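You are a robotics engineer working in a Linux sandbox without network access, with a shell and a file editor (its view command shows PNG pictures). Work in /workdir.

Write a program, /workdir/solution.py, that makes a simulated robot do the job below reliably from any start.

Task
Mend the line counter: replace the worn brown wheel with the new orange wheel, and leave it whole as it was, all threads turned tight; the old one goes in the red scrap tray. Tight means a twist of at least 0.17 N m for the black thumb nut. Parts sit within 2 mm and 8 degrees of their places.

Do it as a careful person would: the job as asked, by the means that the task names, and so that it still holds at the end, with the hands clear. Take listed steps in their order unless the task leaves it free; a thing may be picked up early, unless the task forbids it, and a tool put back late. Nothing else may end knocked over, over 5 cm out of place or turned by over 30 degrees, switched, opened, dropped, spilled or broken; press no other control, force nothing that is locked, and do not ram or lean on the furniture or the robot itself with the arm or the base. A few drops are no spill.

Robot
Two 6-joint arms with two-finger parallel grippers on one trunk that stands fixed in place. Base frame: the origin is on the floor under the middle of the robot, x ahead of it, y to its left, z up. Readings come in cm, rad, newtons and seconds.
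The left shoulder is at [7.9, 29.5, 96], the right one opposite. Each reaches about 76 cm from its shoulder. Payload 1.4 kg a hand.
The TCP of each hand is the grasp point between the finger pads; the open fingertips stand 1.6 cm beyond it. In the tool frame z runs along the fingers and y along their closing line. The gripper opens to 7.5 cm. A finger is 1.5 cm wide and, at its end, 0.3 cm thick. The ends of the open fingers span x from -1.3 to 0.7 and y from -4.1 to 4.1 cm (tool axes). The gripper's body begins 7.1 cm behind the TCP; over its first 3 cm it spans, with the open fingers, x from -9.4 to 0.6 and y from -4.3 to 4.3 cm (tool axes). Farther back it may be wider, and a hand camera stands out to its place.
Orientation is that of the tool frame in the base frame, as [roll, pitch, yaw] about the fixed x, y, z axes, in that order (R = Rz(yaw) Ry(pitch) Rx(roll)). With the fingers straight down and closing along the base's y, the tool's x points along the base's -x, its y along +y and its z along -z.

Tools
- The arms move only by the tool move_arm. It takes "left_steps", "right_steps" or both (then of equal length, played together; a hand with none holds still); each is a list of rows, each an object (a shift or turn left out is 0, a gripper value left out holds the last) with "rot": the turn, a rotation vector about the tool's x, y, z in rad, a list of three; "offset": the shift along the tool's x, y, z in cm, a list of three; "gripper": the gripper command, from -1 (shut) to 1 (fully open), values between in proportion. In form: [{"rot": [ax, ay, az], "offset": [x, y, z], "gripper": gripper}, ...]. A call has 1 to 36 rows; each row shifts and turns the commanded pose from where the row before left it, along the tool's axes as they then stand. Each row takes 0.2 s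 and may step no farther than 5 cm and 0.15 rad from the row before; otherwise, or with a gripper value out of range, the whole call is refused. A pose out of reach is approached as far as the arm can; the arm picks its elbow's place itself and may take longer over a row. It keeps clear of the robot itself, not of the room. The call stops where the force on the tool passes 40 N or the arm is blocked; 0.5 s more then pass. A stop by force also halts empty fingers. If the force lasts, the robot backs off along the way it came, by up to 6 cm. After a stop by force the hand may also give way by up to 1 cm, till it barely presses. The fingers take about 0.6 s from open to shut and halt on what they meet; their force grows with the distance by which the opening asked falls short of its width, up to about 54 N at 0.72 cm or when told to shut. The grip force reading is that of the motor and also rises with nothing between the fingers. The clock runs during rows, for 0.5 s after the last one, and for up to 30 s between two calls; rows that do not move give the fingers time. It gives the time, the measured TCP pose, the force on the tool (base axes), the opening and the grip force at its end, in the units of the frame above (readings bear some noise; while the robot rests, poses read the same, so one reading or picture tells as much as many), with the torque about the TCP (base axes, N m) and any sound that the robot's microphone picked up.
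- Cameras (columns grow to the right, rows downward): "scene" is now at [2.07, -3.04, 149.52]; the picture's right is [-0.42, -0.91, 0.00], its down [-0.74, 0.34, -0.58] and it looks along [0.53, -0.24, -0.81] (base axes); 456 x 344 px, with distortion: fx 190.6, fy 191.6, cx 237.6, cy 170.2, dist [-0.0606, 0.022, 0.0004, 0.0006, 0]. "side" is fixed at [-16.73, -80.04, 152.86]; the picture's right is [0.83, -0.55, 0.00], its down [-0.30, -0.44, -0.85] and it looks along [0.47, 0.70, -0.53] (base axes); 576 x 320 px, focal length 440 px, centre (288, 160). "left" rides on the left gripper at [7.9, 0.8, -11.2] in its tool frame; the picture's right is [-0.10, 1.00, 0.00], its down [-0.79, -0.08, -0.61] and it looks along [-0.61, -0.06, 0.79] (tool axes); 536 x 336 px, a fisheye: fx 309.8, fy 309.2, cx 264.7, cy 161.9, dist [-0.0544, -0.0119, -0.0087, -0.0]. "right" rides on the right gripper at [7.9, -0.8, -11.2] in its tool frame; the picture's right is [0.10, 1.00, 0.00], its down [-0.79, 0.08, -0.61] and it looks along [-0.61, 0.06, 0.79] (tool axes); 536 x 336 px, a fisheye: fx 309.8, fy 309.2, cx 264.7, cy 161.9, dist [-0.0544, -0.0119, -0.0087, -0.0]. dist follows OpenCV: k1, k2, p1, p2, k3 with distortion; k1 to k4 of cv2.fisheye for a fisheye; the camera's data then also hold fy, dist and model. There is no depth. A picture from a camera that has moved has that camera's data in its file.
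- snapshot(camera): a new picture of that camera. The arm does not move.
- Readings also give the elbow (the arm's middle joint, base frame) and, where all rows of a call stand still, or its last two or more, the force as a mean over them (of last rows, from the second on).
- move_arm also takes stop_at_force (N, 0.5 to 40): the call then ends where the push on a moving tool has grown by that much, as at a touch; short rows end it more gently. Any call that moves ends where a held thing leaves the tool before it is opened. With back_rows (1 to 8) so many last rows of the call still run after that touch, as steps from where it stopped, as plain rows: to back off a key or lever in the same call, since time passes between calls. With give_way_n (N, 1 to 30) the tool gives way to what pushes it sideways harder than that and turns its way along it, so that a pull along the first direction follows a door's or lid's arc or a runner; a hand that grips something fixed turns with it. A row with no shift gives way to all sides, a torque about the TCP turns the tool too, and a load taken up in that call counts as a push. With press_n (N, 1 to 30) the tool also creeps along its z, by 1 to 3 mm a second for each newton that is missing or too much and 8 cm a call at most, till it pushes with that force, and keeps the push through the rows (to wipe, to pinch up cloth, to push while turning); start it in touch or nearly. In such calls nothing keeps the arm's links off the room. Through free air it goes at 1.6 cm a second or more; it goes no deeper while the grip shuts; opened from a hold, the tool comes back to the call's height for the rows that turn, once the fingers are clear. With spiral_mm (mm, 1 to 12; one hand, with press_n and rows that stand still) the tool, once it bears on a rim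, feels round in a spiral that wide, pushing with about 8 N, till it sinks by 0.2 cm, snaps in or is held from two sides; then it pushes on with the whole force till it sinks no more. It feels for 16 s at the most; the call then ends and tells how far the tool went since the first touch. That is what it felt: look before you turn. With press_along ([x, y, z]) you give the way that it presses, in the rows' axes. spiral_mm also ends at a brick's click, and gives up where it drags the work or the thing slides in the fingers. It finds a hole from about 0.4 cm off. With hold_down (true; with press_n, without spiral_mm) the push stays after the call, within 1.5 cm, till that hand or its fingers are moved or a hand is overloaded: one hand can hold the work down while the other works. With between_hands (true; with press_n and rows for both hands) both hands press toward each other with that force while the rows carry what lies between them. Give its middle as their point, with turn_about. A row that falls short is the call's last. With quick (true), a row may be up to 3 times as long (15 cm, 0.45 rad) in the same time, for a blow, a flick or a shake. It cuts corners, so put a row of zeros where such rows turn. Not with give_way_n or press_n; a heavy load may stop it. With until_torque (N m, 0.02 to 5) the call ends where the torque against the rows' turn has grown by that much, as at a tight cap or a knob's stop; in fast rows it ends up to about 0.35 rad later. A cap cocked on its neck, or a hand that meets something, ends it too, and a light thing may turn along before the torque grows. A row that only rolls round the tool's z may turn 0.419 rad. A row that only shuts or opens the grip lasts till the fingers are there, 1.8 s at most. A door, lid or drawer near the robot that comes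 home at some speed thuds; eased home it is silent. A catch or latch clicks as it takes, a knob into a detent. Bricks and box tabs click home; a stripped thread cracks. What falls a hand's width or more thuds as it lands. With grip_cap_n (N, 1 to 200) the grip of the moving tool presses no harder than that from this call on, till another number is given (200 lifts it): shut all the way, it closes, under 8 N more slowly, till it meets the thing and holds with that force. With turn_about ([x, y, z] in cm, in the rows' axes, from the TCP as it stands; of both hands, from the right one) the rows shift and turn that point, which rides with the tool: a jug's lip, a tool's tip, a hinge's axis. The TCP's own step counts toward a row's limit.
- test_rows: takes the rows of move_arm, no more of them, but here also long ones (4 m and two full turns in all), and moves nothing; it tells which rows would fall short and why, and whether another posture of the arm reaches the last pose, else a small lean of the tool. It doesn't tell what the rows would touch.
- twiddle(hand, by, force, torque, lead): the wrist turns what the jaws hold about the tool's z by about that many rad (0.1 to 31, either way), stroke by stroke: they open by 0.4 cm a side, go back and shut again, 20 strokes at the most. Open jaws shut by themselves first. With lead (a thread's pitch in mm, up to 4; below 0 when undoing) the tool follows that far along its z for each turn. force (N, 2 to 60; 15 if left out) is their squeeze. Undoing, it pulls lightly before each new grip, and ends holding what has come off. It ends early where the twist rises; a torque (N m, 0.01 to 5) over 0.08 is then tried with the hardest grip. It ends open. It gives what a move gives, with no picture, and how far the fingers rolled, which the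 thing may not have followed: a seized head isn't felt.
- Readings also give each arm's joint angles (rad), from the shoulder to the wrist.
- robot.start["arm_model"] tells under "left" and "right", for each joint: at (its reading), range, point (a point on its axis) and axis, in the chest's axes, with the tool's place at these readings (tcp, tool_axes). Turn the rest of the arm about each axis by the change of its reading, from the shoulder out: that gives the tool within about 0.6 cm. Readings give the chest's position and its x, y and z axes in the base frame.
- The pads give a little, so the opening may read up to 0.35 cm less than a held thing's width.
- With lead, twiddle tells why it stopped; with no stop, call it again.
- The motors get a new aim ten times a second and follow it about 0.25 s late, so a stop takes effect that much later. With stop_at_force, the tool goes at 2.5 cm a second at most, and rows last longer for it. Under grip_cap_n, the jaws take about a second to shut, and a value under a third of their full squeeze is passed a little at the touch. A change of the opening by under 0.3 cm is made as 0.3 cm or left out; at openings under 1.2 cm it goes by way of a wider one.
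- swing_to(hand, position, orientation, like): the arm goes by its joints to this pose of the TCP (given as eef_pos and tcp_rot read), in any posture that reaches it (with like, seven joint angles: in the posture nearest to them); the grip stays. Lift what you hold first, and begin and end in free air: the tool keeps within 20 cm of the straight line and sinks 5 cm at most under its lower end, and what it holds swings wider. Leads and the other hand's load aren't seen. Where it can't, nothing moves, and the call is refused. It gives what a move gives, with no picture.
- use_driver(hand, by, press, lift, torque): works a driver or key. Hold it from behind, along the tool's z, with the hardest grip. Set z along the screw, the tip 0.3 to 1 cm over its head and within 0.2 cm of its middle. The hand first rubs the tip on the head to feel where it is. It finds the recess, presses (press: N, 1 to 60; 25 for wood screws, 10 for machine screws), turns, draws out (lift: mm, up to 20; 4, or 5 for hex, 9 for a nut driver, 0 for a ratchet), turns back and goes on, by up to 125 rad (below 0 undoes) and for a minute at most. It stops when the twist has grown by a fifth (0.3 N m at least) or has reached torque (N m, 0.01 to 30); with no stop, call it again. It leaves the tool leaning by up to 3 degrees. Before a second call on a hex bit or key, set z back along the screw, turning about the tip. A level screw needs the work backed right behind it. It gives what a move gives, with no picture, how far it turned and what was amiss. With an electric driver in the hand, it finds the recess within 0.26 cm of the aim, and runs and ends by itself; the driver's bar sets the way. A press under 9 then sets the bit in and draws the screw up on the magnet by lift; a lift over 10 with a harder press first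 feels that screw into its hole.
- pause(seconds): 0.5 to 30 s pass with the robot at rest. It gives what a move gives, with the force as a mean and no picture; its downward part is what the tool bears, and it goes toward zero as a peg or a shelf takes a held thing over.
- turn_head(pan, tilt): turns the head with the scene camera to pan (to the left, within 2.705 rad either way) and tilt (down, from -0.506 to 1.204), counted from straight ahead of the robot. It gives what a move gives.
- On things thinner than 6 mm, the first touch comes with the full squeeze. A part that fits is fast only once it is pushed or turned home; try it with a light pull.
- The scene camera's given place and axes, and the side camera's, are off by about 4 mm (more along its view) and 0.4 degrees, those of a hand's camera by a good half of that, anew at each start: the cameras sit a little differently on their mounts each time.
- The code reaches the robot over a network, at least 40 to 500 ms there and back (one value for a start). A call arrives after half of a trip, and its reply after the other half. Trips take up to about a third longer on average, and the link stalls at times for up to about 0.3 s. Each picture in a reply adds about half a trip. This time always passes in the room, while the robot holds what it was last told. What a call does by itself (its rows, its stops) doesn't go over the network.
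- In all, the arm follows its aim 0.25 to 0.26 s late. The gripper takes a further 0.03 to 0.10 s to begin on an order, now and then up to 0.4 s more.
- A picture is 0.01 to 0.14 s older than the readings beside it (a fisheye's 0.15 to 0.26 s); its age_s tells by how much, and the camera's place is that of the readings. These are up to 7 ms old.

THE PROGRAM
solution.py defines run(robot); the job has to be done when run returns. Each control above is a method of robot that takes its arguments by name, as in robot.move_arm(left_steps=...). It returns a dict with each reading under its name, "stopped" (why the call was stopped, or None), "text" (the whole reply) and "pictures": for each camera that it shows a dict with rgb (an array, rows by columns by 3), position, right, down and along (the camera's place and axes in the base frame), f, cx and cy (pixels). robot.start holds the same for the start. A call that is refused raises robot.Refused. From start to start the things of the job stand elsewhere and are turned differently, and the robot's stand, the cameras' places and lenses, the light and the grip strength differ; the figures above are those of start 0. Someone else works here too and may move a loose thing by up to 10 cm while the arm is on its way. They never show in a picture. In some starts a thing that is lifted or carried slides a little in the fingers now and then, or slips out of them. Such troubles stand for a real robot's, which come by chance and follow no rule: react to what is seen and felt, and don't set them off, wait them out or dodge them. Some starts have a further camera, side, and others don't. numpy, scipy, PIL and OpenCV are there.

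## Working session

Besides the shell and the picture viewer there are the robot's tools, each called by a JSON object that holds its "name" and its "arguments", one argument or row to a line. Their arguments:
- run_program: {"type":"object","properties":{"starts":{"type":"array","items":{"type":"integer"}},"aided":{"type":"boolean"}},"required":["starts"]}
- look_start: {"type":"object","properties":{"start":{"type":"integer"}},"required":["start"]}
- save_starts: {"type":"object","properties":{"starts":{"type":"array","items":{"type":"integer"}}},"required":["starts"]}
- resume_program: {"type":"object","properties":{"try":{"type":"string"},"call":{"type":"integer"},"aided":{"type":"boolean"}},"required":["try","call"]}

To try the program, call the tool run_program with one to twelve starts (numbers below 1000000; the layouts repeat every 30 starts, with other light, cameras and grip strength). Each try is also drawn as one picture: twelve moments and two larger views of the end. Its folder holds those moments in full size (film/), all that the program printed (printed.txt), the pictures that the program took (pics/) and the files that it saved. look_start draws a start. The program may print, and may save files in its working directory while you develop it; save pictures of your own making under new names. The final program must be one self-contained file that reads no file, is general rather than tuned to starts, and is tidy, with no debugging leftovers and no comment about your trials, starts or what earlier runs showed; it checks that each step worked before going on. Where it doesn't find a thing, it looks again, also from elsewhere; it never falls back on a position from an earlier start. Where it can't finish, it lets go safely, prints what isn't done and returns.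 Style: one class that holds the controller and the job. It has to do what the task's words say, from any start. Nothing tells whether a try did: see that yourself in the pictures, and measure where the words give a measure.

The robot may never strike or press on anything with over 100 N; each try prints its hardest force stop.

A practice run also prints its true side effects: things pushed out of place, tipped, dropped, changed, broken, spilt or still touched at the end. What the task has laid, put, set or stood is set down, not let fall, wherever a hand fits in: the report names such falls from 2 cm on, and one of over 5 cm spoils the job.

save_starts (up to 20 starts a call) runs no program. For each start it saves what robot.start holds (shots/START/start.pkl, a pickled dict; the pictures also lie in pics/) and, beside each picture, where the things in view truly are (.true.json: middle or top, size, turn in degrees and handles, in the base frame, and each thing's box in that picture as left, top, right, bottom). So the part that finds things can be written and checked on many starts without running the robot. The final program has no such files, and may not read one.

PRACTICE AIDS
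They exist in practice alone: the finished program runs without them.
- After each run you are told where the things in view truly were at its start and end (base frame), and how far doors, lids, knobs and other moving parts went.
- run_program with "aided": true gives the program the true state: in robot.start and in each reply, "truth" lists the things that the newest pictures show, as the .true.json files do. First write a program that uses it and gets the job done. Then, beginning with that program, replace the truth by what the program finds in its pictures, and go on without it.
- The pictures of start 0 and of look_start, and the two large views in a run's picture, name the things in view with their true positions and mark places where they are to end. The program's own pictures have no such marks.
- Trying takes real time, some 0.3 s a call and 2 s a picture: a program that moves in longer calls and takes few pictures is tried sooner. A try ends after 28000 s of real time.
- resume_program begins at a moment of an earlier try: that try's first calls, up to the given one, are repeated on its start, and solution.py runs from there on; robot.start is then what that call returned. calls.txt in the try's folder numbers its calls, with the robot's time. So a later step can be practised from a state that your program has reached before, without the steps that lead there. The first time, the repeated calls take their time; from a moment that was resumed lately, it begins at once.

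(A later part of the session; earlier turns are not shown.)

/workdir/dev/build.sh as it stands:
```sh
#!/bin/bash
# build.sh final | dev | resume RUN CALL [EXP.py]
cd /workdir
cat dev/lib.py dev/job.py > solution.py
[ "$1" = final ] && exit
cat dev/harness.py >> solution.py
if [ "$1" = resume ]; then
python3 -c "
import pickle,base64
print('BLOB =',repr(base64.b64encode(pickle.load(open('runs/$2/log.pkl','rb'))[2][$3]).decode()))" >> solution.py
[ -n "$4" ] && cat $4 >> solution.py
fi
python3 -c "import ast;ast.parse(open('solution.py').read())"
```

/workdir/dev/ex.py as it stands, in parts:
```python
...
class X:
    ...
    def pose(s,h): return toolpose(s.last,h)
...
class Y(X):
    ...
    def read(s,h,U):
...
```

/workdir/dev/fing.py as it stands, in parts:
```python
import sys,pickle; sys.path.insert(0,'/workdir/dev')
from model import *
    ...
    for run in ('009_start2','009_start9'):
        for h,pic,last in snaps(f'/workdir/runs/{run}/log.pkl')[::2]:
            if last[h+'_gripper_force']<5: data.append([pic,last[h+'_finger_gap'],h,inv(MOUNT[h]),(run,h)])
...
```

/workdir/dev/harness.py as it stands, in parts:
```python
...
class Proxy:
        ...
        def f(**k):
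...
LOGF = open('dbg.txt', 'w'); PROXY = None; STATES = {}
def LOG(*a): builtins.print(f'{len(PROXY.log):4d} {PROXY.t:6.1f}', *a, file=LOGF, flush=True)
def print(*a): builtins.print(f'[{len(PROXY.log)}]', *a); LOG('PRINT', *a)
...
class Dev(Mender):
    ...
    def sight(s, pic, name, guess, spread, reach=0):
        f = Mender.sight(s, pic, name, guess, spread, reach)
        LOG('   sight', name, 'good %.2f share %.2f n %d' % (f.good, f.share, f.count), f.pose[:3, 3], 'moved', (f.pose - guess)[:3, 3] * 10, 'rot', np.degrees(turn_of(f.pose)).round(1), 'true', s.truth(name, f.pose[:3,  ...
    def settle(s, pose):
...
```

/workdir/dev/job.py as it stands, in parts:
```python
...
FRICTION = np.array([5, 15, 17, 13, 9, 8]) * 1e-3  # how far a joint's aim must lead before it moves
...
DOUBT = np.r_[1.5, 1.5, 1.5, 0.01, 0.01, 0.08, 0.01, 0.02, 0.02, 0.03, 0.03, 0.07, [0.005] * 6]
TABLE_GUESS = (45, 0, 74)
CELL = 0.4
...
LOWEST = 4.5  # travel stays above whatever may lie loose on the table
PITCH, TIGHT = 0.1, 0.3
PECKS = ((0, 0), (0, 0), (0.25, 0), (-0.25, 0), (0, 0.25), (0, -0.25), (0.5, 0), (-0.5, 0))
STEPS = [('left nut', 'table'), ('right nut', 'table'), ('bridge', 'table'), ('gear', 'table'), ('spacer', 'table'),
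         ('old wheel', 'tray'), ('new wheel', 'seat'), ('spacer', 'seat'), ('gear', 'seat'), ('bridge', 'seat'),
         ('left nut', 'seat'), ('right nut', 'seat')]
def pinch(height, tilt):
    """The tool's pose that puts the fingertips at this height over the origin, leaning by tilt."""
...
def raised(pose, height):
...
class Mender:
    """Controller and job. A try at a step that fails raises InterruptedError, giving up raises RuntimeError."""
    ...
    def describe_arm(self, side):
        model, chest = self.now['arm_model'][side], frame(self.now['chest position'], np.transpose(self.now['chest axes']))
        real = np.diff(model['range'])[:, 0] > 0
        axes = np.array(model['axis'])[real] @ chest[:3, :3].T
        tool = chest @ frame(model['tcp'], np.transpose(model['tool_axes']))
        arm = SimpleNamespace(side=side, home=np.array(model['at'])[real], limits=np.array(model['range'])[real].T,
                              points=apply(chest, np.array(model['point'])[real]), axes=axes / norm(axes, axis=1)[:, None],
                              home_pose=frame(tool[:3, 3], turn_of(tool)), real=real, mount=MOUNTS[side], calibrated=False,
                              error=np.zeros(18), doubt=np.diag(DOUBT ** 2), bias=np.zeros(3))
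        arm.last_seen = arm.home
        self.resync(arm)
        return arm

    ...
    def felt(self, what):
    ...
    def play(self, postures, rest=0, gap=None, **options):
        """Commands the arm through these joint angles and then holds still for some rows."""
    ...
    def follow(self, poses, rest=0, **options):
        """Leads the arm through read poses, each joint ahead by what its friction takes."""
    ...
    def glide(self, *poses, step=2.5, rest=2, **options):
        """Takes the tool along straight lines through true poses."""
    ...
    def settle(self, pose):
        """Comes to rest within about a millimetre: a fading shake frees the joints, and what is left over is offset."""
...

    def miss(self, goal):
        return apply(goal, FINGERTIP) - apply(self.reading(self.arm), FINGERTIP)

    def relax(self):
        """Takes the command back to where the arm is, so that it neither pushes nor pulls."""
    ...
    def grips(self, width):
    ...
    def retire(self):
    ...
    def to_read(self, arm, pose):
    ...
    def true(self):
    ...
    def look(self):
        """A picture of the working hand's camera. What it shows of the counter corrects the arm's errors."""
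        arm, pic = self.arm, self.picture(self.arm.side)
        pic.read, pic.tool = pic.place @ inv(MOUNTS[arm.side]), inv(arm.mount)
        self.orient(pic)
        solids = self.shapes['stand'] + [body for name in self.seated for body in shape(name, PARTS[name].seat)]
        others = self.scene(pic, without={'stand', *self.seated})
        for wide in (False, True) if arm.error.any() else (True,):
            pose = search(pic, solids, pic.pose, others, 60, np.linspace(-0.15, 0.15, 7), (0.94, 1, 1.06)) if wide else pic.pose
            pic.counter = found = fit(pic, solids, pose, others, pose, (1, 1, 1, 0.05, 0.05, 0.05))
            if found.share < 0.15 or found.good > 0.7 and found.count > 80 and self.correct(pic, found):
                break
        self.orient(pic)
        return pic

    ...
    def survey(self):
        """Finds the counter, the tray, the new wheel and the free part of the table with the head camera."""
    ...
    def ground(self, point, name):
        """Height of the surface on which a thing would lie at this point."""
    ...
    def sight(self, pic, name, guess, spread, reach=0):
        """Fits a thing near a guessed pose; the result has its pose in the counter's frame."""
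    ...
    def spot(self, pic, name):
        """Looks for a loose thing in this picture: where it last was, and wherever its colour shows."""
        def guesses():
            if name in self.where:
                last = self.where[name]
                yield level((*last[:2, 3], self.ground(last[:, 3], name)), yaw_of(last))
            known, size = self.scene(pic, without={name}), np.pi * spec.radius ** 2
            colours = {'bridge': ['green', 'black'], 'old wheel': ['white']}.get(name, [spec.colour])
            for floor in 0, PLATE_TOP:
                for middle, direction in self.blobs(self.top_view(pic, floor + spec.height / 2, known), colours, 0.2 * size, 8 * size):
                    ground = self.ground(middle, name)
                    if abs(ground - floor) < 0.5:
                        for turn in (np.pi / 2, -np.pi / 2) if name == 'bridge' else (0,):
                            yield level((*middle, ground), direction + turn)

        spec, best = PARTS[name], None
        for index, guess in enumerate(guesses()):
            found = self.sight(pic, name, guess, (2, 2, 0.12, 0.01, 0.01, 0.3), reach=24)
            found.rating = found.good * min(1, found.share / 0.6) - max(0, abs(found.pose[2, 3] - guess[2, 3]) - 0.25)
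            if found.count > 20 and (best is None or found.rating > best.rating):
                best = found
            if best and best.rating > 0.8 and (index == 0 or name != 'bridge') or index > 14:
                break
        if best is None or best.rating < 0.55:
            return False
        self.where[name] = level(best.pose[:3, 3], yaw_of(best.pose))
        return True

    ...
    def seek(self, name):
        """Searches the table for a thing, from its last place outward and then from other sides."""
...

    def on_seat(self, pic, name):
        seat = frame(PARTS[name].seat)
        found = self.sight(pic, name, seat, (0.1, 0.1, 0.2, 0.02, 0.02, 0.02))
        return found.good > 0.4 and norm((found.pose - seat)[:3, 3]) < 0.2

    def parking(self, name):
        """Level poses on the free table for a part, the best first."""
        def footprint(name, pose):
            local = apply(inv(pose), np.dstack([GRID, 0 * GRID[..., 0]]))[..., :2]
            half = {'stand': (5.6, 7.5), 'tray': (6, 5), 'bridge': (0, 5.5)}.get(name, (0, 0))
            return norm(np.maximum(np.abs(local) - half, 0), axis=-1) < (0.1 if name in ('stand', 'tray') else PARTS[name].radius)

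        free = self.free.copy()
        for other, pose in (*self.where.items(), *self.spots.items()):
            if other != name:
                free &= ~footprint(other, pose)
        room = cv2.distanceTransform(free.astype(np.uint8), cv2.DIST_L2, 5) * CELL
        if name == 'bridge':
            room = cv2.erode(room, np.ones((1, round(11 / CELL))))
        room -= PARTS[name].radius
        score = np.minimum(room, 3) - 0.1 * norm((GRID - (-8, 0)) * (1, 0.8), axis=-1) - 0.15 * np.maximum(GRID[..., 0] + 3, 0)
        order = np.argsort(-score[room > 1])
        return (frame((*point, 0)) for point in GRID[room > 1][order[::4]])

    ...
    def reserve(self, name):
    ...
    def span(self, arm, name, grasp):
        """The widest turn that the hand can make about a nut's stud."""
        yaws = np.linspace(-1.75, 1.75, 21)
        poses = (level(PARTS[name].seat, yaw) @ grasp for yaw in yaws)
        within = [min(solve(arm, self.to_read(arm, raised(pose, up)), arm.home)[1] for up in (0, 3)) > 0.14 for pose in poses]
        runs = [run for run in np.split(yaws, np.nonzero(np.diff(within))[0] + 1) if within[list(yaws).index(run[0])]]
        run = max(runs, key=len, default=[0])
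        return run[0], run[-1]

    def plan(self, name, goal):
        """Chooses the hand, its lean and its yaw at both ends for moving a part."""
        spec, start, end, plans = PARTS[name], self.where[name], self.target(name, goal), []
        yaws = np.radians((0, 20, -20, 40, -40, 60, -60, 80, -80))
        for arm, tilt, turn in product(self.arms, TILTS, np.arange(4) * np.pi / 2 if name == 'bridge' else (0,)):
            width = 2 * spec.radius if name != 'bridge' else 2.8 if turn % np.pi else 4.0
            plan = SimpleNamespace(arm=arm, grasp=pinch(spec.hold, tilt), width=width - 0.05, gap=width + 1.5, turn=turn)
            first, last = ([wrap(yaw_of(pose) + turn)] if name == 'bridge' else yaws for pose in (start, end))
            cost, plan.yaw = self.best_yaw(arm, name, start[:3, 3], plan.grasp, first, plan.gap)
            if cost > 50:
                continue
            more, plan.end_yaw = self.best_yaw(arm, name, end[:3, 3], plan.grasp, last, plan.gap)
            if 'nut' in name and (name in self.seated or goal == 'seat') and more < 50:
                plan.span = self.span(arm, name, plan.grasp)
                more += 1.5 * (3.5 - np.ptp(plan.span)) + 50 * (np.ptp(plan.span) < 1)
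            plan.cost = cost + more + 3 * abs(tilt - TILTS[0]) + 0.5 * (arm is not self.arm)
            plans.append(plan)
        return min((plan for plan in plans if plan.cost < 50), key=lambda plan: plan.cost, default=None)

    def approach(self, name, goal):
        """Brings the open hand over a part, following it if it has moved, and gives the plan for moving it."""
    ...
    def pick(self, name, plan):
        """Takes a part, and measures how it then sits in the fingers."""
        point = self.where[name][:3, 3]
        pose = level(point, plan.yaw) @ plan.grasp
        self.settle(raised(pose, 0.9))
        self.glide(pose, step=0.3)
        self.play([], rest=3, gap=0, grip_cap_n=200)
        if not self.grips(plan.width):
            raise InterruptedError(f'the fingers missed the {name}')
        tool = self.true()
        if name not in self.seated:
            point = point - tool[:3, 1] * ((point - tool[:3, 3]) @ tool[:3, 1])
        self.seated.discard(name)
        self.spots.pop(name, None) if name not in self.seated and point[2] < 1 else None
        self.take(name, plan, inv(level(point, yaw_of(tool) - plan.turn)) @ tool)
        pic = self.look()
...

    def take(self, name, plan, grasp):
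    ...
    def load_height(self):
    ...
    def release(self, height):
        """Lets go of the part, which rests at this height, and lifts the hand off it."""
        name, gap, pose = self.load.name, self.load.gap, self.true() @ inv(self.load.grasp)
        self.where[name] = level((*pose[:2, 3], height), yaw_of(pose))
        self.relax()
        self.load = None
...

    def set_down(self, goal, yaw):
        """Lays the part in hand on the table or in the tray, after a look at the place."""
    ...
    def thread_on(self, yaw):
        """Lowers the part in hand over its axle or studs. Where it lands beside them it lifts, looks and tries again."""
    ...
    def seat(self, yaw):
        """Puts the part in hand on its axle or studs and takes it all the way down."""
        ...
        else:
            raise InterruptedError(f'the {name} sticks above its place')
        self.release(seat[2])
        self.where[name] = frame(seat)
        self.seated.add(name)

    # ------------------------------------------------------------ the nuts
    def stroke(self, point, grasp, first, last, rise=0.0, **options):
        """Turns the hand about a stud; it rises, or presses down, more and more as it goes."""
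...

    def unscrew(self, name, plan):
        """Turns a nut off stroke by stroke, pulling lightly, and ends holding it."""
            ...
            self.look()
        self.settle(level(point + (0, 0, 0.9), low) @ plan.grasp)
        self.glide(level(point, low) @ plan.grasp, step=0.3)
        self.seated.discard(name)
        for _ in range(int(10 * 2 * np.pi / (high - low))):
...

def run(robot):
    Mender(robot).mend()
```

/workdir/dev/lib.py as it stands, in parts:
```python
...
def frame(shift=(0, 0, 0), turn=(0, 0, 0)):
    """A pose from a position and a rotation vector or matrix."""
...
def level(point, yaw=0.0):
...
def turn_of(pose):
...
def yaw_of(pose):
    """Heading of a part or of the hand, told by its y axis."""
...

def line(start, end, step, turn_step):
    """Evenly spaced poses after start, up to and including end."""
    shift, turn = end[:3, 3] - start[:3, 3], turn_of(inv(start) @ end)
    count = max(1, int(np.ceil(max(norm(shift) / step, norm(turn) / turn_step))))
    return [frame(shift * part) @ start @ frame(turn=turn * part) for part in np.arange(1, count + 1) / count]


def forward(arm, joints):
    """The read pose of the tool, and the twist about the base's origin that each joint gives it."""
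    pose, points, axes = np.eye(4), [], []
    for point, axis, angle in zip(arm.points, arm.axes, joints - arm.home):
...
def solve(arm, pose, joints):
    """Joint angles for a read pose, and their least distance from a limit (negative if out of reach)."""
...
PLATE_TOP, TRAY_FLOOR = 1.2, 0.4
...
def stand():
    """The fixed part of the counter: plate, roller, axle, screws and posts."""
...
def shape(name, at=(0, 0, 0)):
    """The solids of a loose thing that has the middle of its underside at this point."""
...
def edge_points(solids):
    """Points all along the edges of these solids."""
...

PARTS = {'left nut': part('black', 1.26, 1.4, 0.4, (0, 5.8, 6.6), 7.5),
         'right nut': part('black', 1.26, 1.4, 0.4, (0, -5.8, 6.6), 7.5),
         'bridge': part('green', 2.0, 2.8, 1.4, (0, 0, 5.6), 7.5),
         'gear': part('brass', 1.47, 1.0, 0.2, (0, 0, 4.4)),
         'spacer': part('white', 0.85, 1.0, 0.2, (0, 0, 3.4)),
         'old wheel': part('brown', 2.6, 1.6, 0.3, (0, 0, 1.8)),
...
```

```bash
cd /workdir && cat > /tmp/ld.py <<'E'
import sys,pickle,json,glob,time; sys.path.insert(0,'/workdir/dev')
exec(open('/workdir/dev/lib.py').read()+open('/workdir/dev/job.py').read())
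np.set_printoptions(precision=2,suppress=True,linewidth=200)
def load(run): return pickle.load(open(f'/workdir/runs/{run}/log.pkl','rb'))
def restore(run,call,L=None):
    start,log,states=L or load(run)
    m=Mender.__new__(Mender); vars(m).update(pickle.loads(states[call]))
    m.shapes={'stand':stand(),**{n:shape(n) for n in PARTS}}; m.edges={n:edge_points(v) for n,v in m.shapes.items()}
    m.robot=SimpleNamespace(snapshot=lambda camera:log[call-1][2]); return m
E
cat > /tmp/t3.py <<'E'
exec(open('/tmp/ld.py').read())
for run in sys.argv[1:]:
    start,log,states=load(run); R=[];S=[]
    for c,b in sorted(states.items()):
        d=pickle.loads(b); a=d['arm']
        if a is None or d['load']: continue
        q=np.array(d['now'][a.side+'_joint angles'])[a.real]
        qc=solve(a,a.command,q)[0]
        R.append(qc-q); S.append(a.lead/FRICTION)
    R=np.array(R)*1e3;S=np.array(S)
    print(run,len(R))
    for j in range(6):
        p,n=R[S[:,j]>0.95,j],R[S[:,j]<-0.95,j]
        print('  j',j,'+ %.1f sd %.1f n %d   - %.1f sd %.1f n %d'%(p.mean(),p.std(),len(p),n.mean(),n.std(),len(n)))
start,log,states=load('013_start16')
for c in range(94,100): 
    r=log[c-1][2]; print(c,log[c-1][0],r.get('left_eef_pos'),r.get('left_joint angles'),r.get('left_finger_gap'))
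E
python3 /tmp/t3.py 013_start2 013_start9 013_start16
```

```text
013_start2 34
  j 0 + 1.3 sd 3.6 n 19   - -7.5 sd 2.9 n 14
  j 1 + 19.2 sd 4.2 n 18   - -10.3 sd 4.8 n 15
  j 2 + 5.9 sd 7.2 n 15   - -24.0 sd 8.2 n 18
  j 3 + 11.1 sd 5.6 n 23   - -6.1 sd 8.1 n 9
  j 4 + 7.0 sd 3.1 n 16   - -7.4 sd 3.3 n 17
  j 5 + 4.5 sd 4.6 n 16   - -6.7 sd 3.1 n 17
013_start9 34
  j 0 + 2.5 sd 2.9 n 14   - -4.5 sd 4.4 n 15
  j 1 + 19.2 sd 10.6 n 19   - -10.7 sd 6.6 n 12
  j 2 + 3.8 sd 9.8 n 13   - -25.5 sd 22.5 n 18
  j 3 + 13.0 sd 12.0 n 22   - -5.8 sd 3.4 n 9
  j 4 + 9.1 sd 3.0 n 11   - -6.5 sd 2.3 n 18
  j 5 + 7.9 sd 1.8 n 12   - -4.9 sd 5.1 n 19
013_start16 38
  j 0 + 1.0 sd 2.4 n 18   - -5.6 sd 2.9 n 18
  j 1 + 17.1 sd 14.5 n 25   - -17.2 sd 7.5 n 12
  j 2 + 10.0 sd 8.8 n 12   - -21.1 sd 29.9 n 25
  j 3 + 11.3 sd 15.4 n 26   - -8.8 sd 8.0 n 11
  j 4 + 5.5 sd 4.0 n 19   - -11.4 sd 4.3 n 18
  j 5 + 0.8 sd 3.1 n 18   - -9.4 sd 3.4 n 19
94 snapshot None None None
95 move_arm [51.78, -1.13, 83.49] [0.515, 1.25, 0.0, 0.445, 1.244, 1.061, -1.155] 4.06
96 move_arm [51.94, -1.14, 83.94] [0.513, 1.211, 0.0, 0.508, 1.203, 1.063, -1.159] 4.06
97 move_arm [51.75, -1.14, 83.71] [0.515, 1.192, 0.0, 0.553, 1.178, 1.061, -1.161] 4.06
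98 move_arm [51.63, -0.96, 82.28] [0.513, 1.192, 0.0, 0.606, 1.134, 1.061, -1.161] 4.06
99 move_arm [51.61, -0.95, 82.25] [0.513, 1.189, 0.0, 0.616, 1.127, 1.059, -1.152] 3.04
```

```bash
cd /workdir && cat > /tmp/t4.py <<'E'
exec(open('/tmp/ld.py').read())
m=restore('013_start16',88)
print(m.arms[0].limits, m.arms[1].limits)
for x in 46.5,51.5:
  for y in -1.3,3.7,10.3,15.3:
    for tilt in 15,20,25,30:
        a=m.arms[0]; out=[]
        for yaw in -100,-60,-30,0,30,60,90:
            q,g=solve(a,level((x,y,80.6),np.radians(yaw))@pinch(0.5,np.radians(tilt)),a.home); out.append('%.2f/%.2f'%(q[2],g))
        print(x,y,tilt,*out)
E
python3 /tmp/t4.py
```

```text
[[-2.58 -1.54  0.03 -1.54  0.03 -2.06]
 [ 3.02  2.06  3.05  1.54  3.11  2.06]] [[-2.58 -1.54  0.03 -1.54  0.03 -2.06]
 [ 3.02  2.06  3.05  1.54  3.11  2.06]]
46.5 -1.3 15 0.82/0.40 0.95/0.58 0.96/0.60 0.91/0.53 0.80/0.36 0.60/0.13 0.28/-1.00
46.5 -1.3 20 0.94/0.49 1.15/0.76 1.18/0.80 1.10/0.68 0.90/0.44 0.50/0.06 0.43/-1.00
46.5 -1.3 25 1.04/0.57 1.32/0.93 1.36/0.97 1.25/0.83 0.98/0.50 0.30/-1.00 0.43/-1.00
46.5 -1.3 30 1.13/0.65 1.47/1.09 1.51/1.14 1.38/0.97 1.05/0.56 0.41/-1.00 0.43/-1.00
46.5 3.7 15 1.11/0.51 1.21/0.69 1.23/0.73 1.20/0.67 1.12/0.53 1.02/0.35 0.90/-1.00
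46.5 3.7 20 1.18/0.57 1.36/0.84 1.40/0.90 1.35/0.81 1.21/0.61 0.99/0.32 0.73/-1.00
46.5 3.7 25 1.25/0.63 1.50/0.99 1.55/1.06 1.48/0.95 1.28/0.67 0.96/0.29 0.41/-1.00
46.5 3.7 30 1.30/0.68 1.63/1.13 1.69/1.22 1.60/1.09 1.35/0.74 0.92/0.24 0.49/-1.00
46.5 10.3 15 1.35/0.58 1.43/0.77 1.46/0.83 1.45/0.80 1.39/0.68 1.31/0.51 1.23/0.02
46.5 10.3 20 1.39/0.62 1.56/0.90 1.60/0.98 1.58/0.93 1.48/0.76 1.32/0.51 1.14/-1.00
46.5 10.3 25 1.42/0.64 1.67/1.02 1.74/1.13 1.70/1.07 1.55/0.84 1.32/0.48 1.03/-1.00
46.5 10.3 30 1.44/0.67 1.77/1.15 1.86/1.19 1.81/1.21 1.62/0.92 1.31/0.44 0.91/-1.00
46.5 15.3 15 1.46/0.61 1.55/0.80 1.58/0.87 1.57/0.86 1.53/0.76 1.46/0.61 1.39/0.12
46.5 15.3 20 1.48/0.62 1.65/0.91 1.71/1.02 1.70/1.00 1.62/0.85 1.48/0.62 1.32/0.08
46.5 15.3 25 1.50/0.59 1.75/1.02 1.84/1.17 1.82/1.14 1.70/0.94 1.50/0.59 1.25/0.03
46.5 15.3 30 1.50/0.55 1.84/1.13 1.95/1.10 1.93/1.12 1.78/1.03 1.51/0.55 1.17/-1.00
51.5 -1.3 15 0.43/-1.00 0.14/-1.00 0.12/-1.00 0.03/-1.00 0.60/-1.00 0.61/-1.00 0.03/-1.00
51.5 -1.3 20 0.52/-1.00 0.68/0.53 0.75/0.60 0.61/0.47 0.16/-1.00 0.50/-1.00 0.03/-1.00
51.5 -1.3 25 0.24/-1.00 0.96/0.75 1.03/0.82 0.89/0.68 0.24/-1.00 0.03/-1.00 0.03/-1.00
51.5 -1.3 30 0.56/0.35 1.16/0.93 1.23/1.02 1.09/0.85 0.59/0.38 0.03/-1.00 0.03/-1.00
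51.5 3.7 15 0.54/0.23 0.76/0.47 0.80/0.53 0.76/0.47 0.62/0.31 0.24/-1.00 0.15/-1.00
51.5 3.7 20 0.69/0.32 1.00/0.67 1.06/0.74 1.00/0.67 0.80/0.43 0.28/-1.00 0.12/-1.00
51.5 3.7 25 0.79/0.39 1.18/0.83 1.26/0.93 1.18/0.83 0.93/0.54 0.16/-1.00 0.11/-1.00
51.5 3.7 30 0.87/0.45 1.34/0.99 1.43/1.11 1.34/0.99 1.04/0.63 0.15/-1.00 0.09/-1.00
51.5 10.3 15 0.95/0.39 1.08/0.61 1.12/0.68 1.10/0.65 1.03/0.53 0.92/0.35 0.78/0.06
51.5 10.3 20 1.00/0.43 1.24/0.75 1.30/0.85 1.28/0.81 1.16/0.64 0.94/0.36 0.61/0.02
51.5 10.3 25 1.03/0.45 1.37/0.89 1.47/1.02 1.43/0.97 1.26/0.74 0.95/0.36 0.28/-1.00
51.5 10.3 30 1.07/0.48 1.50/1.02 1.61/1.19 1.57/1.12 1.36/0.83 0.95/0.36 0.03/-1.00
51.5 15.3 15 1.10/0.44 1.22/0.65 1.26/0.74 1.26/0.73 1.21/0.63 1.12/0.46 1.01/0.16
51.5 15.3 20 1.12/0.45 1.35/0.78 1.42/0.90 1.42/0.89 1.32/0.74 1.15/0.49 0.92/0.12
51.5 15.3 25 1.13/0.45 1.46/0.90 1.57/1.06 1.56/1.04 1.43/0.85 1.18/0.51 0.82/0.07
51.5 15.3 30 1.14/0.45 1.57/1.01 1.70/1.21 1.69/1.19 1.52/0.95 1.20/0.52 0.68/-1.00
```

```bash
cd /workdir && python3 - <<'E'
import re
p='dev/lib.py'; s=open(p).read()
old=s[s.index('def line(start'):s.index('def forward(')]
new='''def line(start, end, step, turn_step):
    """Evenly spaced poses after start, up to and including end. The heading never goes round the back."""
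    shift, swing = end[:3, 3] - start[:3, 3], np.array([0, 0, yaw_of(end) - yaw_of(start)])
    turn = turn_of(inv(frame(turn=swing) @ start) @ end)
    count = max(1, int(np.ceil(max(norm(shift) / step, (norm(swing) + norm(turn)) / turn_step))))
    return [frame(start[:3, 3] + shift * part, (frame(turn=swing * part) @ start @ frame(turn=turn * part))[:3, :3])
            for part in np.arange(1, count + 1) / count]


'''
s=s.replace(old,new)
s=s.replace("'left nut': part('black', 1.26, 1.4, 0.4,","'left nut': part('black', 1.26, 1.4, 0.55,").replace("'right nut': part('black', 1.26, 1.4, 0.4,","'right nut': part('black', 1.26, 1.4, 0.55,")
open(p,'w').write(s)
p='dev/job.py'; s=open(p).read()
s=s.replace("""        arm.last_seen = arm.home
""","""        arm.last_seen, arm.limits[0, 2] = arm.home, STRAIGHTEST
""")
s=s.replace("TABLE_GUESS =","STRAIGHTEST = 0.45  # with a straighter elbow the joints' friction makes the hand hard to place\nTABLE_GUESS =")
s=s.replace("""    def miss(self, goal):""","""    def descend(self, pose):
        \"\"\"Comes straight down to a pose, the last bit by what the readings leave to go.\"\"\"
        self.settle(raised(pose, 1))
        self.glide(raised(pose, 0.3), step=0.25)
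        for _ in range(2):
            short = (self.true() - pose)[2, 3]
            if short > 0.1:
                self.follow(line(self.arm.aim, raised(self.arm.aim, -min(short, 0.4)), 0.2, 1), rest=2)

    def miss(self, goal):""")
s=s.replace("""        within = [min(solve(arm, self.to_read(arm, raised(pose, up)), arm.home)[1] for up in (0, 3)) > 0.14 for pose in poses]
""","""        postures = [[solve(arm, self.to_read(arm, raised(pose, up)), arm.home) for up in (0, 3)] for pose in poses]
        within = [all(margin > 0.14 and joints[2] > 0.75 for joints, margin in pair) for pair in postures]
""")
s=s.replace("""        self.settle(raised(pose, 0.9))
        self.glide(pose, step=0.3)
""","""        self.descend(pose)
""")
s=s.replace("""        self.settle(level(point + (0, 0, 0.9), low) @ plan.grasp)
        self.glide(level(point, low) @ plan.grasp, step=0.3)
""","""        self.descend(level(point, low) @ plan.grasp)
""")
open(p,'w').write(s)
E
cat > /tmp/e1.py <<'E'
def resume(m):
    name='left nut'; plan=m.plan(name,'table'); low,high=plan.span; point=PARTS[name].seat.copy()
    m.glide(level(point+(0,0,3),0.9)@plan.grasp,gap=plan.gap); m.descend(level(point,0.9)@plan.grasp)
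    for cap in 5,8,11,15,20,27,36,200:
        m.play([],rest=7,gap=0,grip_cap_n=cap); LOG('cap',cap,m.felt('gripper_force'),m.felt('finger_gap'),m.felt('moment'))
        g=inv(level(point,0.9))@m.true(); yaws=[0.9,0.6,0.3,0.0]
        for a,b in zip(yaws,yaws[1:]):
            m.stroke(point,g,a,b); LOG('    roll lag', np.degrees(yaw_of(m.true())-b))
        m.play([],rest=3); LOG('   still',m.felt('moment'),np.degrees(yaw_of(m.true())))
        m.relax(); m.play([],rest=2,gap=plan.gap); m.stroke(point,plan.grasp,0,0.9); m.look()
        LOG('truth',[t for t in PROXY.truth if 'nut' in t['name']][0])
E
dev/build.sh resume 013_start16 9 /tmp/e1.py
```

```text
(no output)
```

{"name": "resume_program", "arguments": {
  "try": "013_start16",
  "call": 9,
  "aided": true
}}

```text
start 16: the program ran to its end; ended at 123 s after 77 calls; force stops 0; side effects: none; picture: runs/014_start16/film.png
truly, at the start (base frame, cm): new orange wheel middle [39.9, 1.1, 74.8], turned -147.0 degrees; brass counter gear middle [51.5, 4.5, 78.9], turned -90.0 degrees; dial bridge middle [51.5, 4.5, 81.0], turned -90.0 degrees; black thumb nut middle [51.5, 10.3, 81.3], turned -90.0 degrees; black thumb nut middle [51.5, -1.3, 81.3], turned -90.0 degrees; worn brown wheel middle [51.5, 4.5, 76.6], turned -90.0 degrees; scrap tray top [45.3, -12.7, 74.4], turned -104.0 degrees; red scrap tray middle [45.3, -12.7, 75.5], turned -104.0 degrees
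truly, at the end (base frame, cm): new orange wheel middle [39.9, 1.1, 74.8], turned -147.0 degrees; brass counter gear middle [51.5, 4.5, 78.9], turned -90.0 degrees; dial bridge middle [51.5, 4.5, 81.0], turned -90.0 degrees; black thumb nut middle [51.5, 10.3, 81.3], turned -119.0 degrees; black thumb nut middle [51.5, -1.3, 81.3], turned -90.0 degrees; worn brown wheel middle [51.5, 4.5, 76.6], turned -90.0 degrees; scrap tray top [45.3, -12.7, 74.4], turned -104.0 degrees; leaflet middle [70.2, 2.9, 87.3], turned -88.0 degrees; red scrap tray middle [45.3, -12.7, 75.5], turned -104.0 degrees
```

```bash
cd /workdir && cut -c1-200 runs/014_start16/dbg.txt | grep -v look | sed 's/array//; s/stroke//' | cut -c1-130
```

```text
   0   18.1 plan ('left', 'tilt 20', ([   0.,    0., -100.,   70.]), 'cost 0.8') to [-17.2  -8.4   0. ] 2.6s
   4   30.5   settle 3 miss [ 0.4  -0.06 -0.39] bias [ 1.65 -0.36  2.4 ]
   5   32.2   glide miss [ 1.18 -1.01  2.21] F [-1.5, 0.5, 0.0]
   6   35.4 cap 5 5.9 2.44 [-0.04, -0.02, 0.07]
   7   36.3    [0.21 0.1  0.06] M [0.03, -0.04, 0.1] grip 2.44 5.9 true (([0. , 5.8, 6.6]), -90.0, 0)
   7   36.3     roll lag 0.6637306497104861
   8   37.2    [-0.08 -0.05  0.07] M [0.05, 0.01, 0.15] grip 2.44 6.2 true (([0. , 5.8, 6.6]), -90.0, 0)
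   8   37.2     roll lag 0.46733842473465137
   9   38.1    [ 0.18 -0.09  0.07] M [0.07, 0.03, 0.17] grip 2.49 7.4 true (([0. , 5.8, 6.6]), -90.0, 0)
   9   38.1     roll lag 0.6668529815731487
  10   39.3    still [0.07, 0.01, 0.13] 0.41932313051522246
  13   42.9    [ 0.07 -0.16  0.23] M [-0.04, 0.0, -0.04] grip 4.06 0.0 true (([0. , 5.8, 6.6]), -90.0, 0)
  14   42.9 truth {'name': 'black thumb nut', 'centre': [51.5, 10.3, 81.3], 'size': [2.5, 2.5, 1.4], 'yaw': -90.0, 'tilt': 0, 'foo
  15   46.5 cap 8 10.6 2.44 [-0.08, -0.08, -0.02]
  16   47.9    [0.01 0.09 0.03] M [0.03, -0.05, 0.05] grip 2.44 6.8 true (([0. , 5.8, 6.6]), -90.0, 0)
  16   47.9     roll lag 0.2962087426918071
  17   48.8    [-0.17  0.06 -0.  ] M [0.04, 0.01, 0.12] grip 2.44 6.9 true (([0. , 5.8, 6.6]), -90.0, 0)
  17   48.8     roll lag 0.5208081949124673
  18   49.6    [ 0.13  0.05 -0.  ] M [0.03, 0.06, 0.15] grip 2.46 8.7 true (([0. , 5.8, 6.6]), -90.0, 0)
  18   49.6     roll lag 0.727277016935501
  19   50.9    still [0.06, 0.03, 0.12] 0.5557837882062543
  22   54.8    [ 0.15 -0.07  0.23] M [-0.07, -0.01, -0.04] grip 4.06 0.1 true (([0. , 5.8, 6.6]), -90.0, 0)
  23   54.8 truth {'name': 'black thumb nut', 'centre': [51.5, 10.3, 81.3], 'size': [2.5, 2.5, 1.4], 'yaw': -90.0, 'tilt': 0, 'foo
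  24   58.4 cap 11 8.3 2.44 [0.07, 0.04, 0.0]
  25   59.3    [-0.05 -0.01  0.04] M [0.06, -0.02, 0.16] grip 2.44 8.6 true (([0. , 5.8, 6.6]), -90.0, 0)
  25   59.3     roll lag 0.48194655992765656
  26   60.2    [0.17 0.07 0.07] M [0.04, 0.07, 0.13] grip 2.44 8.1 true (([0. , 5.8, 6.6]), -90.0, 0)
  26   60.2     roll lag 0.8056622754488284
  27   61.2    [-0.06  0.07  0.04] M [0.07, 0.06, 0.15] grip 2.44 9.1 true (([0. , 5.8, 6.6]), -90.0, 0)
  27   61.2     roll lag 0.5631317047891431
  28   62.5    still [-0.02, 0.06, 0.11] 0.44980107817052445
  31   66.4    [ 0.1  -0.08  0.29] M [-0.06, -0.03, -0.04] grip 4.03 0.1 true (([0. , 5.8, 6.6]), -90.0, 0)
  32   66.4 truth {'name': 'black thumb nut', 'centre': [51.5, 10.3, 81.3], 'size': [2.5, 2.5, 1.4], 'yaw': -90.0, 'tilt': 0, 'foo
  33   70.0 cap 15 8.8 2.44 [0.04, 0.02, 0.03]
  34   70.9    [-0.07  0.07  0.04] M [0.03, 0.0, 0.16] grip 2.44 9.4 true (([0. , 5.8, 6.6]), -90.0, 0)
  34   70.9     roll lag 0.5758303364454818
  35   71.8    [0.2  0.11 0.05] M [0.02, 0.02, 0.17] grip 2.41 14.6 true (([0. , 5.8, 6.6]), -91.0, 0)
  35   71.8     roll lag 1.201575738482736
  36   72.6    [-0.03  0.03  0.01] M [0.03, 0.03, 0.23] grip 2.44 15.9 true (([0. , 5.8, 6.6]), -91.0, 0)
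  36   72.6     roll lag 1.2817335625915685
  37   73.9    still [0.0, 0.03, 0.19] 0.9962146017683071
  40   78.4    [ 0.17 -0.11  0.28] M [-0.08, -0.03, -0.07] grip 4.03 0.1 true (([0. , 5.8, 6.6]), -92.0, 0)
  41   78.4 truth {'name': 'black thumb nut', 'centre': [51.5, 10.3, 81.3], 'size': [2.5, 2.5, 1.4], 'yaw': -92.0, 'tilt': 0, 'foo
  42   81.8 cap 20 16.0 2.41 [-0.05, 0.0, -0.03]
  43   82.7    [0.02 0.05 0.09] M [0.05, 0.02, 0.17] grip 2.41 17.0 true (([0. , 5.8, 6.6]), -93.0, 0)
  43   82.7     roll lag 1.1629810057725325
  44   83.5    [-0.04  0.09  0.07] M [0.02, 0.01, 0.18] grip 2.41 16.4 true (([0. , 5.8, 6.6]), -94.0, 0)
  44   83.5     roll lag 1.2616272788875607
  45   84.4    [0.21 0.02 0.08] M [0.01, 0.06, 0.28] grip 2.41 16.8 true (([0. , 5.8, 6.6]), -94.0, 0)
  45   84.4     roll lag 1.7343180825793534
  46   85.7    still [0.01, 0.06, 0.21] 1.5825232625767474
  49   90.0    [ 0.1  -0.1   0.26] M [-0.08, 0.01, -0.02] grip 4.0 0.1 true (([0. , 5.8, 6.6]), -94.0, 0)
  50   90.0 truth {'name': 'black thumb nut', 'centre': [51.5, 10.3, 81.3], 'size': [2.5, 2.5, 1.4], 'yaw': -94.0, 'tilt': 0, 'foo
  51   93.2 cap 27 25.1 2.38 [-0.13, -0.08, -0.03]
  52   94.1    [0.16 0.21 0.03] M [0.0, -0.05, 0.33] grip 2.41 26.3 true (([0. , 5.8, 6.6]), -101.0, 0)
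  52   94.1     roll lag 2.0610201039981644
  53   95.0    [0.04 0.15 0.01] M [-0.01, -0.09, 0.37] grip 2.38 25.5 true (([0. , 5.8, 6.6]), -102.0, 0)
  53   95.0     roll lag 2.077449282480407
  54   95.9    [0.24 0.01 0.07] M [0.02, 0.03, 0.23] grip 2.38 24.7 true (([0. , 5.8, 6.6]), -107.0, 0)
  54   95.9     roll lag 1.6829982175346372
  55   97.2    still [0.05, 0.02, 0.15] 0.9026380003967757
  58  101.0    [ 0.09 -0.12  0.24] M [-0.06, -0.03, -0.03] grip 3.97 0.0 true (([0. , 5.8, 6.6]), -107.0, 0)
  59  101.0 truth {'name': 'black thumb nut', 'centre': [51.5, 10.3, 81.3], 'size': [2.5, 2.5, 1.4], 'yaw': -107.0, 'tilt': 0, 'fo
  60  104.0 cap 36 30.2 2.38 [-0.03, -0.03, -0.01]
  61  105.0    [0.23 0.17 0.04] M [-0.02, -0.06, 0.37] grip 2.38 29.9 true (([0. , 5.8, 6.6]), -107.0, 0)
  61  105.0     roll lag 1.84187041445204
  62  105.9    [0.24 0.01 0.07] M [0.11, 0.06, 0.23] grip 2.38 30.1 true (([0. , 5.8, 6.6]), -108.0, 0)
  62  105.9     roll lag 1.8412258997001685
  63  106.8    [ 0.34 -0.01  0.04] M [0.01, 0.04, 0.32] grip 2.38 29.8 true (([0. , 5.8, 6.6]), -108.0, 0)
  63  106.8     roll lag 1.754666488555832
  64  108.0    still [-0.07, -0.01, 0.24] 1.393750905122724
  67  111.5    [ 0.11 -0.15  0.27] M [-0.07, -0.01, -0.07] grip 4.06 0.0 true (([0. , 5.8, 6.6]), -108.0, 0)
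  68  111.5 truth {'name': 'black thumb nut', 'centre': [51.5, 10.3, 81.3], 'size': [2.5, 2.5, 1.4], 'yaw': -108.0, 'tilt': 0, 'fo
  69  114.1 cap 200 50.9 2.35 [0.04, 0.05, -0.03]
  70  115.0    [0.18 0.16 0.05] M [-0.01, -0.05, 0.57] grip 2.35 50.8 true (([0. , 5.8, 6.6]), -110.0, 0)
  70  115.0     roll lag 2.635777357490849
  71  115.9    [0.32 0.1  0.08] M [0.03, 0.0, 0.62] grip 2.38 50.8 true (([0. , 5.8, 6.6]), -119.0, 0)
  71  115.9     roll lag 3.589508159841575
  72  116.7    [ 0.54 -0.16  0.04] M [0.11, 0.06, 0.52] grip 2.35 50.9 true (([0. , 5.8, 6.6]), -119.0, 0)
  72  116.7     roll lag 2.948286832413161
  73  118.0    still [-0.04, -0.1, 0.43] 2.6825025573311465
  76  122.3    [ 0.05 -0.14  0.29] M [-0.06, -0.01, -0.04] grip 4.03 0.2 true (([0. , 5.8, 6.6]), -119.0, 0)
  77  122.3 truth {'name': 'black thumb nut', 'centre': [51.5, 10.3, 81.3], 'size': [2.5, 2.5, 1.4], 'yaw': -119.0, 'tilt': 0, 'fo
```

```bash
cd /workdir && python3 - <<'E'
p='dev/job.py'; s=open(p).read()
def between(a,b): return s[s.index(a):s.index(b)]
s=s.replace(between("    def unscrew(self","def run(robot)"),'''    def reach_nut(self, name, plan, yaw):
        """Looks at a nut from both ends of the stroke and brings the open fingers down round it at this end."""
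        point = self.where[name][:3, 3]
        for end in sum(plan.span) - yaw, yaw:
            self.glide(level(point + (0, 0, 3), end) @ plan.grasp, rest=3, gap=plan.gap)
            self.look()
        self.descend(level(point, yaw) @ plan.grasp)

    def grip_nut(self, name, plan, yaw, force):
        self.play([], rest=2 if force > 100 else 6, gap=0, grip_cap_n=force)
        if not self.grips(plan.width):
            raise InterruptedError(f'the fingers missed the {name}')
        self.take(name, plan, inv(level(self.where[name][:3, 3], yaw)) @ self.true())

    def swing_back(self, name, plan, first, last):
        """Lets go of a nut that has been turned from last to first, and returns for the next stroke."""
        spec, point = PARTS[name], self.where[name][:3, 3]
        point[2] = np.clip(point[2] + PITCH * (first - last) / (2 * np.pi), spec.seat[2], spec.pin - THREAD_START)
        self.relax()
        self.load = None
        self.play([], rest=1, gap=plan.gap)
        self.stroke(point + plan.trim, plan.grasp, first, last)
        plan.trim = np.clip(plan.trim + 0.7 * (point - (self.true() @ inv(plan.grasp))[:3, 3]), -0.4, 0.4)

    def unscrew(self, name, plan):
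        """Turns a nut off stroke by stroke, pulling lightly, and ends holding it."""
        low, high = plan.span
        self.reach_nut(name, plan, low)
        for _ in range(int(MOST_TURNS * 2 * np.pi / (high - low))):
            self.grip_nut(name, plan, low, 200)
            before = self.load_height()
            self.stroke(self.where[name][:3, 3], self.load.grasp, low, high, rise=0.8)
            if self.load_height() > before + 0.5:
                self.seated.remove(name)
                return
            self.swing_back(name, plan, high, low)
        raise RuntimeError(f'the {name} does not come off')

    def start_thread(self, name, plan):
        """Turns the nut in hand onto its stud till it withstands a light pull."""
        spec, (low, high) = PARTS[name], plan.span
        for _ in range(4):
            if name not in self.seated:
                self.thread_on(high)
                self.where[name] = frame((*spec.seat[:2], spec.pin - THREAD_START))
            point = self.where[name][:3, 3]
            self.stroke(point - (0, 0, 0.3), self.load.grasp, high, low)
            before = self.load_height()
            self.glide(level(point + (0, 0, 0.8), low) @ self.load.grasp, step=0.3)
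            if self.load_height() < before + 0.4:
                self.seated.add(name)
                return
            self.seated.discard(name)
        raise InterruptedError(f'the {name} does not take the thread')

    def screw_on(self, name, plan):
        """Turns a nut down till it is tight. The fingers slip on it long before the thread could strip."""
        (low, high), force, twist = plan.span, NUT_GRIP, 0
        if name in self.seated:
            self.reach_nut(name, plan, high)
            self.grip_nut(name, plan, high, force)
        self.start_thread(name, plan)
        for _ in range(int(MOST_TURNS * 2 * np.pi / (high - low))):
            self.swing_back(name, plan, low, high)
            self.grip_nut(name, plan, high, force)
            snug, twist = twist > TIGHT / 2, 0
            yaws = np.arange(high, low, -0.2)[:8] if snug else (high, low)
            for first, last in zip(yaws, yaws[1:]):
                self.stroke(self.where[name][:3, 3], self.load.grasp, first, last)
                twist = max(twist, self.felt('moment')[2])
                if snug and twist > TIGHT:
                    return self.release(PARTS[name].seat[2])
            if snug:
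                self.stroke(self.where[name][:3, 3], self.load.grasp, last, low)
                force += 8 * (twist > TIGHT / 2)
        raise RuntimeError(f'the {name} does not get tight')

    # ------------------------------------------------------------ the job

    def move(self, name, goal):
        """One try at taking a part to the table, the tray or its seat."""
        plan, threaded = self.approach(name, goal), 'nut' in name
        if name not in self.seated or goal != 'seat' and not threaded:
            self.pick(name, plan)
        elif goal != 'seat':
            self.unscrew(name, plan)
        if goal != 'seat':
            self.set_down(goal, plan.end_yaw - plan.turn)
        elif threaded:
            self.screw_on(name, plan)
        elif self.load:
            self.seat(plan.end_yaw - plan.turn)
        self.seated.discard(name)
        if not self.spot(self.look(), name) or self.place_of(name) != goal:
            raise InterruptedError(f'the {name} is not seen where it was put')

    def place_of(self, name):
        point = self.where[name][:3, 3]
        if name in self.seated:
            return 'seat' if point[2] < PARTS[name].seat[2] + 0.15 else 'stud'
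        return {0.0: 'table', TRAY_FLOOR: 'tray', PLATE_TOP: 'plate'}[self.ground(point, name)]

    def recover(self):
        """After a failed try: the hand is empty and clear."""
        if self.load and self.load.name in self.seated:
            self.release(self.where[self.load.name][2, 3])
        elif self.load:
            self.set_down('table', 0.0)
        else:
            self.play([], rest=2, gap=min(self.felt('finger_gap') + 1.5, 7.5))
            self.glide(raised(self.true(), 3), step=1.5)

    def step(self, name, goal):
        for attempt in range(7):
            try:
                if attempt:
                    self.recover()
                return self.move(name, goal)
            except InterruptedError as trouble:
                print(f'Trying again: {trouble}.')
        raise RuntimeError(f'the {name} could not be brought to the {goal}')

    def mend(self):
        self.survey()
        for name in 'bridge', 'gear', 'spacer', 'left nut', 'right nut':
            self.reserve(name)
        for name, goal in STEPS:
            if goal == 'tray' and 'tray' not in self.where:
                self.seek('tray')
            self.step(name, goal)
        self.retire()


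''')
s=s.replace("PITCH, TIGHT = 0.1, 0.3\n","""PITCH, THREAD_START, MOST_TURNS = 0.1, 0.3, 11  # the thread takes a nut that far under the top of its stud
NUT_GRIP, TIGHT = 32, 0.32  # N, and N m as read: the wrist's friction is part of it
""")
s=s.replace("gap=width + 1.5, turn=turn)","gap=width + 1.5, turn=turn,\n                                   trim=np.zeros(3))")
s=s.replace("for body in shape(name, PARTS[name].seat)]","for body in shape(name, self.where[name][:3, 3])]")
s=s.replace("""        self.seated.discard(name)
        self.spots.pop(name, None) if name not in self.seated and point[2] < 1 else None
""","""        self.seated.discard(name)
""")
s=s.replace("""        self.release(seat[2])
        self.where[name] = frame(seat)
        self.seated.add(name)
""","""        self.release(seat[2])
""")
s=s.replace("""        self.where[name] = level((*pose[:2, 3], height), yaw_of(pose))
        self.relax()""","""        self.where[name] = level((*pose[:2, 3], height), yaw_of(pose))
        self.relax()""")
s=s.replace("""        spec, best = PARTS[name], None
""","""        spec, best = PARTS[name], None
        if self.on_seat(pic, name):
            return True
""")
s=s.replace("""                    if abs(ground - floor) < 0.5:""","""                    if abs(ground - floor) < 0.5 and norm(self.backdrop[:, :2] - middle, axis=1).min(initial=9) > 0.8:""")
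s=s.replace(between("    def on_seat(self","    def parking("),'''    def on_seat(self, pic, name):
        """Whether a part that was last near its axle or stud sits on it."""
        spec, last = PARTS[name], self.where.get(name)
        if name == 'tray' or last is None or norm((last[:3, 3] - spec.seat)[:2]) > 3:
            return False
        for height in (spec.seat[2], spec.pin - THREAD_START)[:1 + ('nut' in name)]:
            guess = frame((*spec.seat[:2], height))
            found = self.sight(pic, name, guess, (0.03, 0.03, 0.2, 0.01, 0.01, 0.01))
            if found.good > 0.6 and found.count > 15 and norm((found.pose - guess)[:3, 3]) < 0.18:
                self.where[name] = guess
                self.seated.add(name)
                return True
        return False

''')
open(p,'w').write(s)
p='dev/harness.py'; s=open(p).read()
s=s.replace("""        LOG('   sight', name,""","""        if f.count > 15 or not reach: LOG('   sight', name,""")
s=s.replace("def LOG(*a): builtins.print(f'{len(PROXY.log):4d} {PROXY.t:6.1f}', *a, file=LOGF, flush=True)","def LOG(*a): builtins.print(f'{len(PROXY.log)} {PROXY.t:.0f}', ' '.join(' '.join(map(str, a)).replace('array', '').split()).replace('[ ', '[').replace(' ]', ']'), file=LOGF, flush=True)")
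open(p,'w').write(s)
E
grep -n "def swing_back" -A10 dev/job.py | head -14; dev/build.sh dev
```

```text
675:    def swing_back(self, name, plan, first, last):
676-        """Lets go of a nut that has been turned from last to first, and returns for the next stroke."""
677-        spec, point = PARTS[name], self.where[name][:3, 3]
678-        point[2] = np.clip(point[2] + PITCH * (first - last) / (2 * np.pi), spec.seat[2], spec.pin - THREAD_START)
679-        self.relax()
680-        self.load = None
681-        self.play([], rest=1, gap=plan.gap)
682-        self.stroke(point + plan.trim, plan.grasp, first, last)
683-        plan.trim = np.clip(plan.trim + 0.7 * (point - (self.true() @ inv(plan.grasp))[:3, 3]), -0.4, 0.4)
684-
685-    def unscrew(self, name, plan):
```

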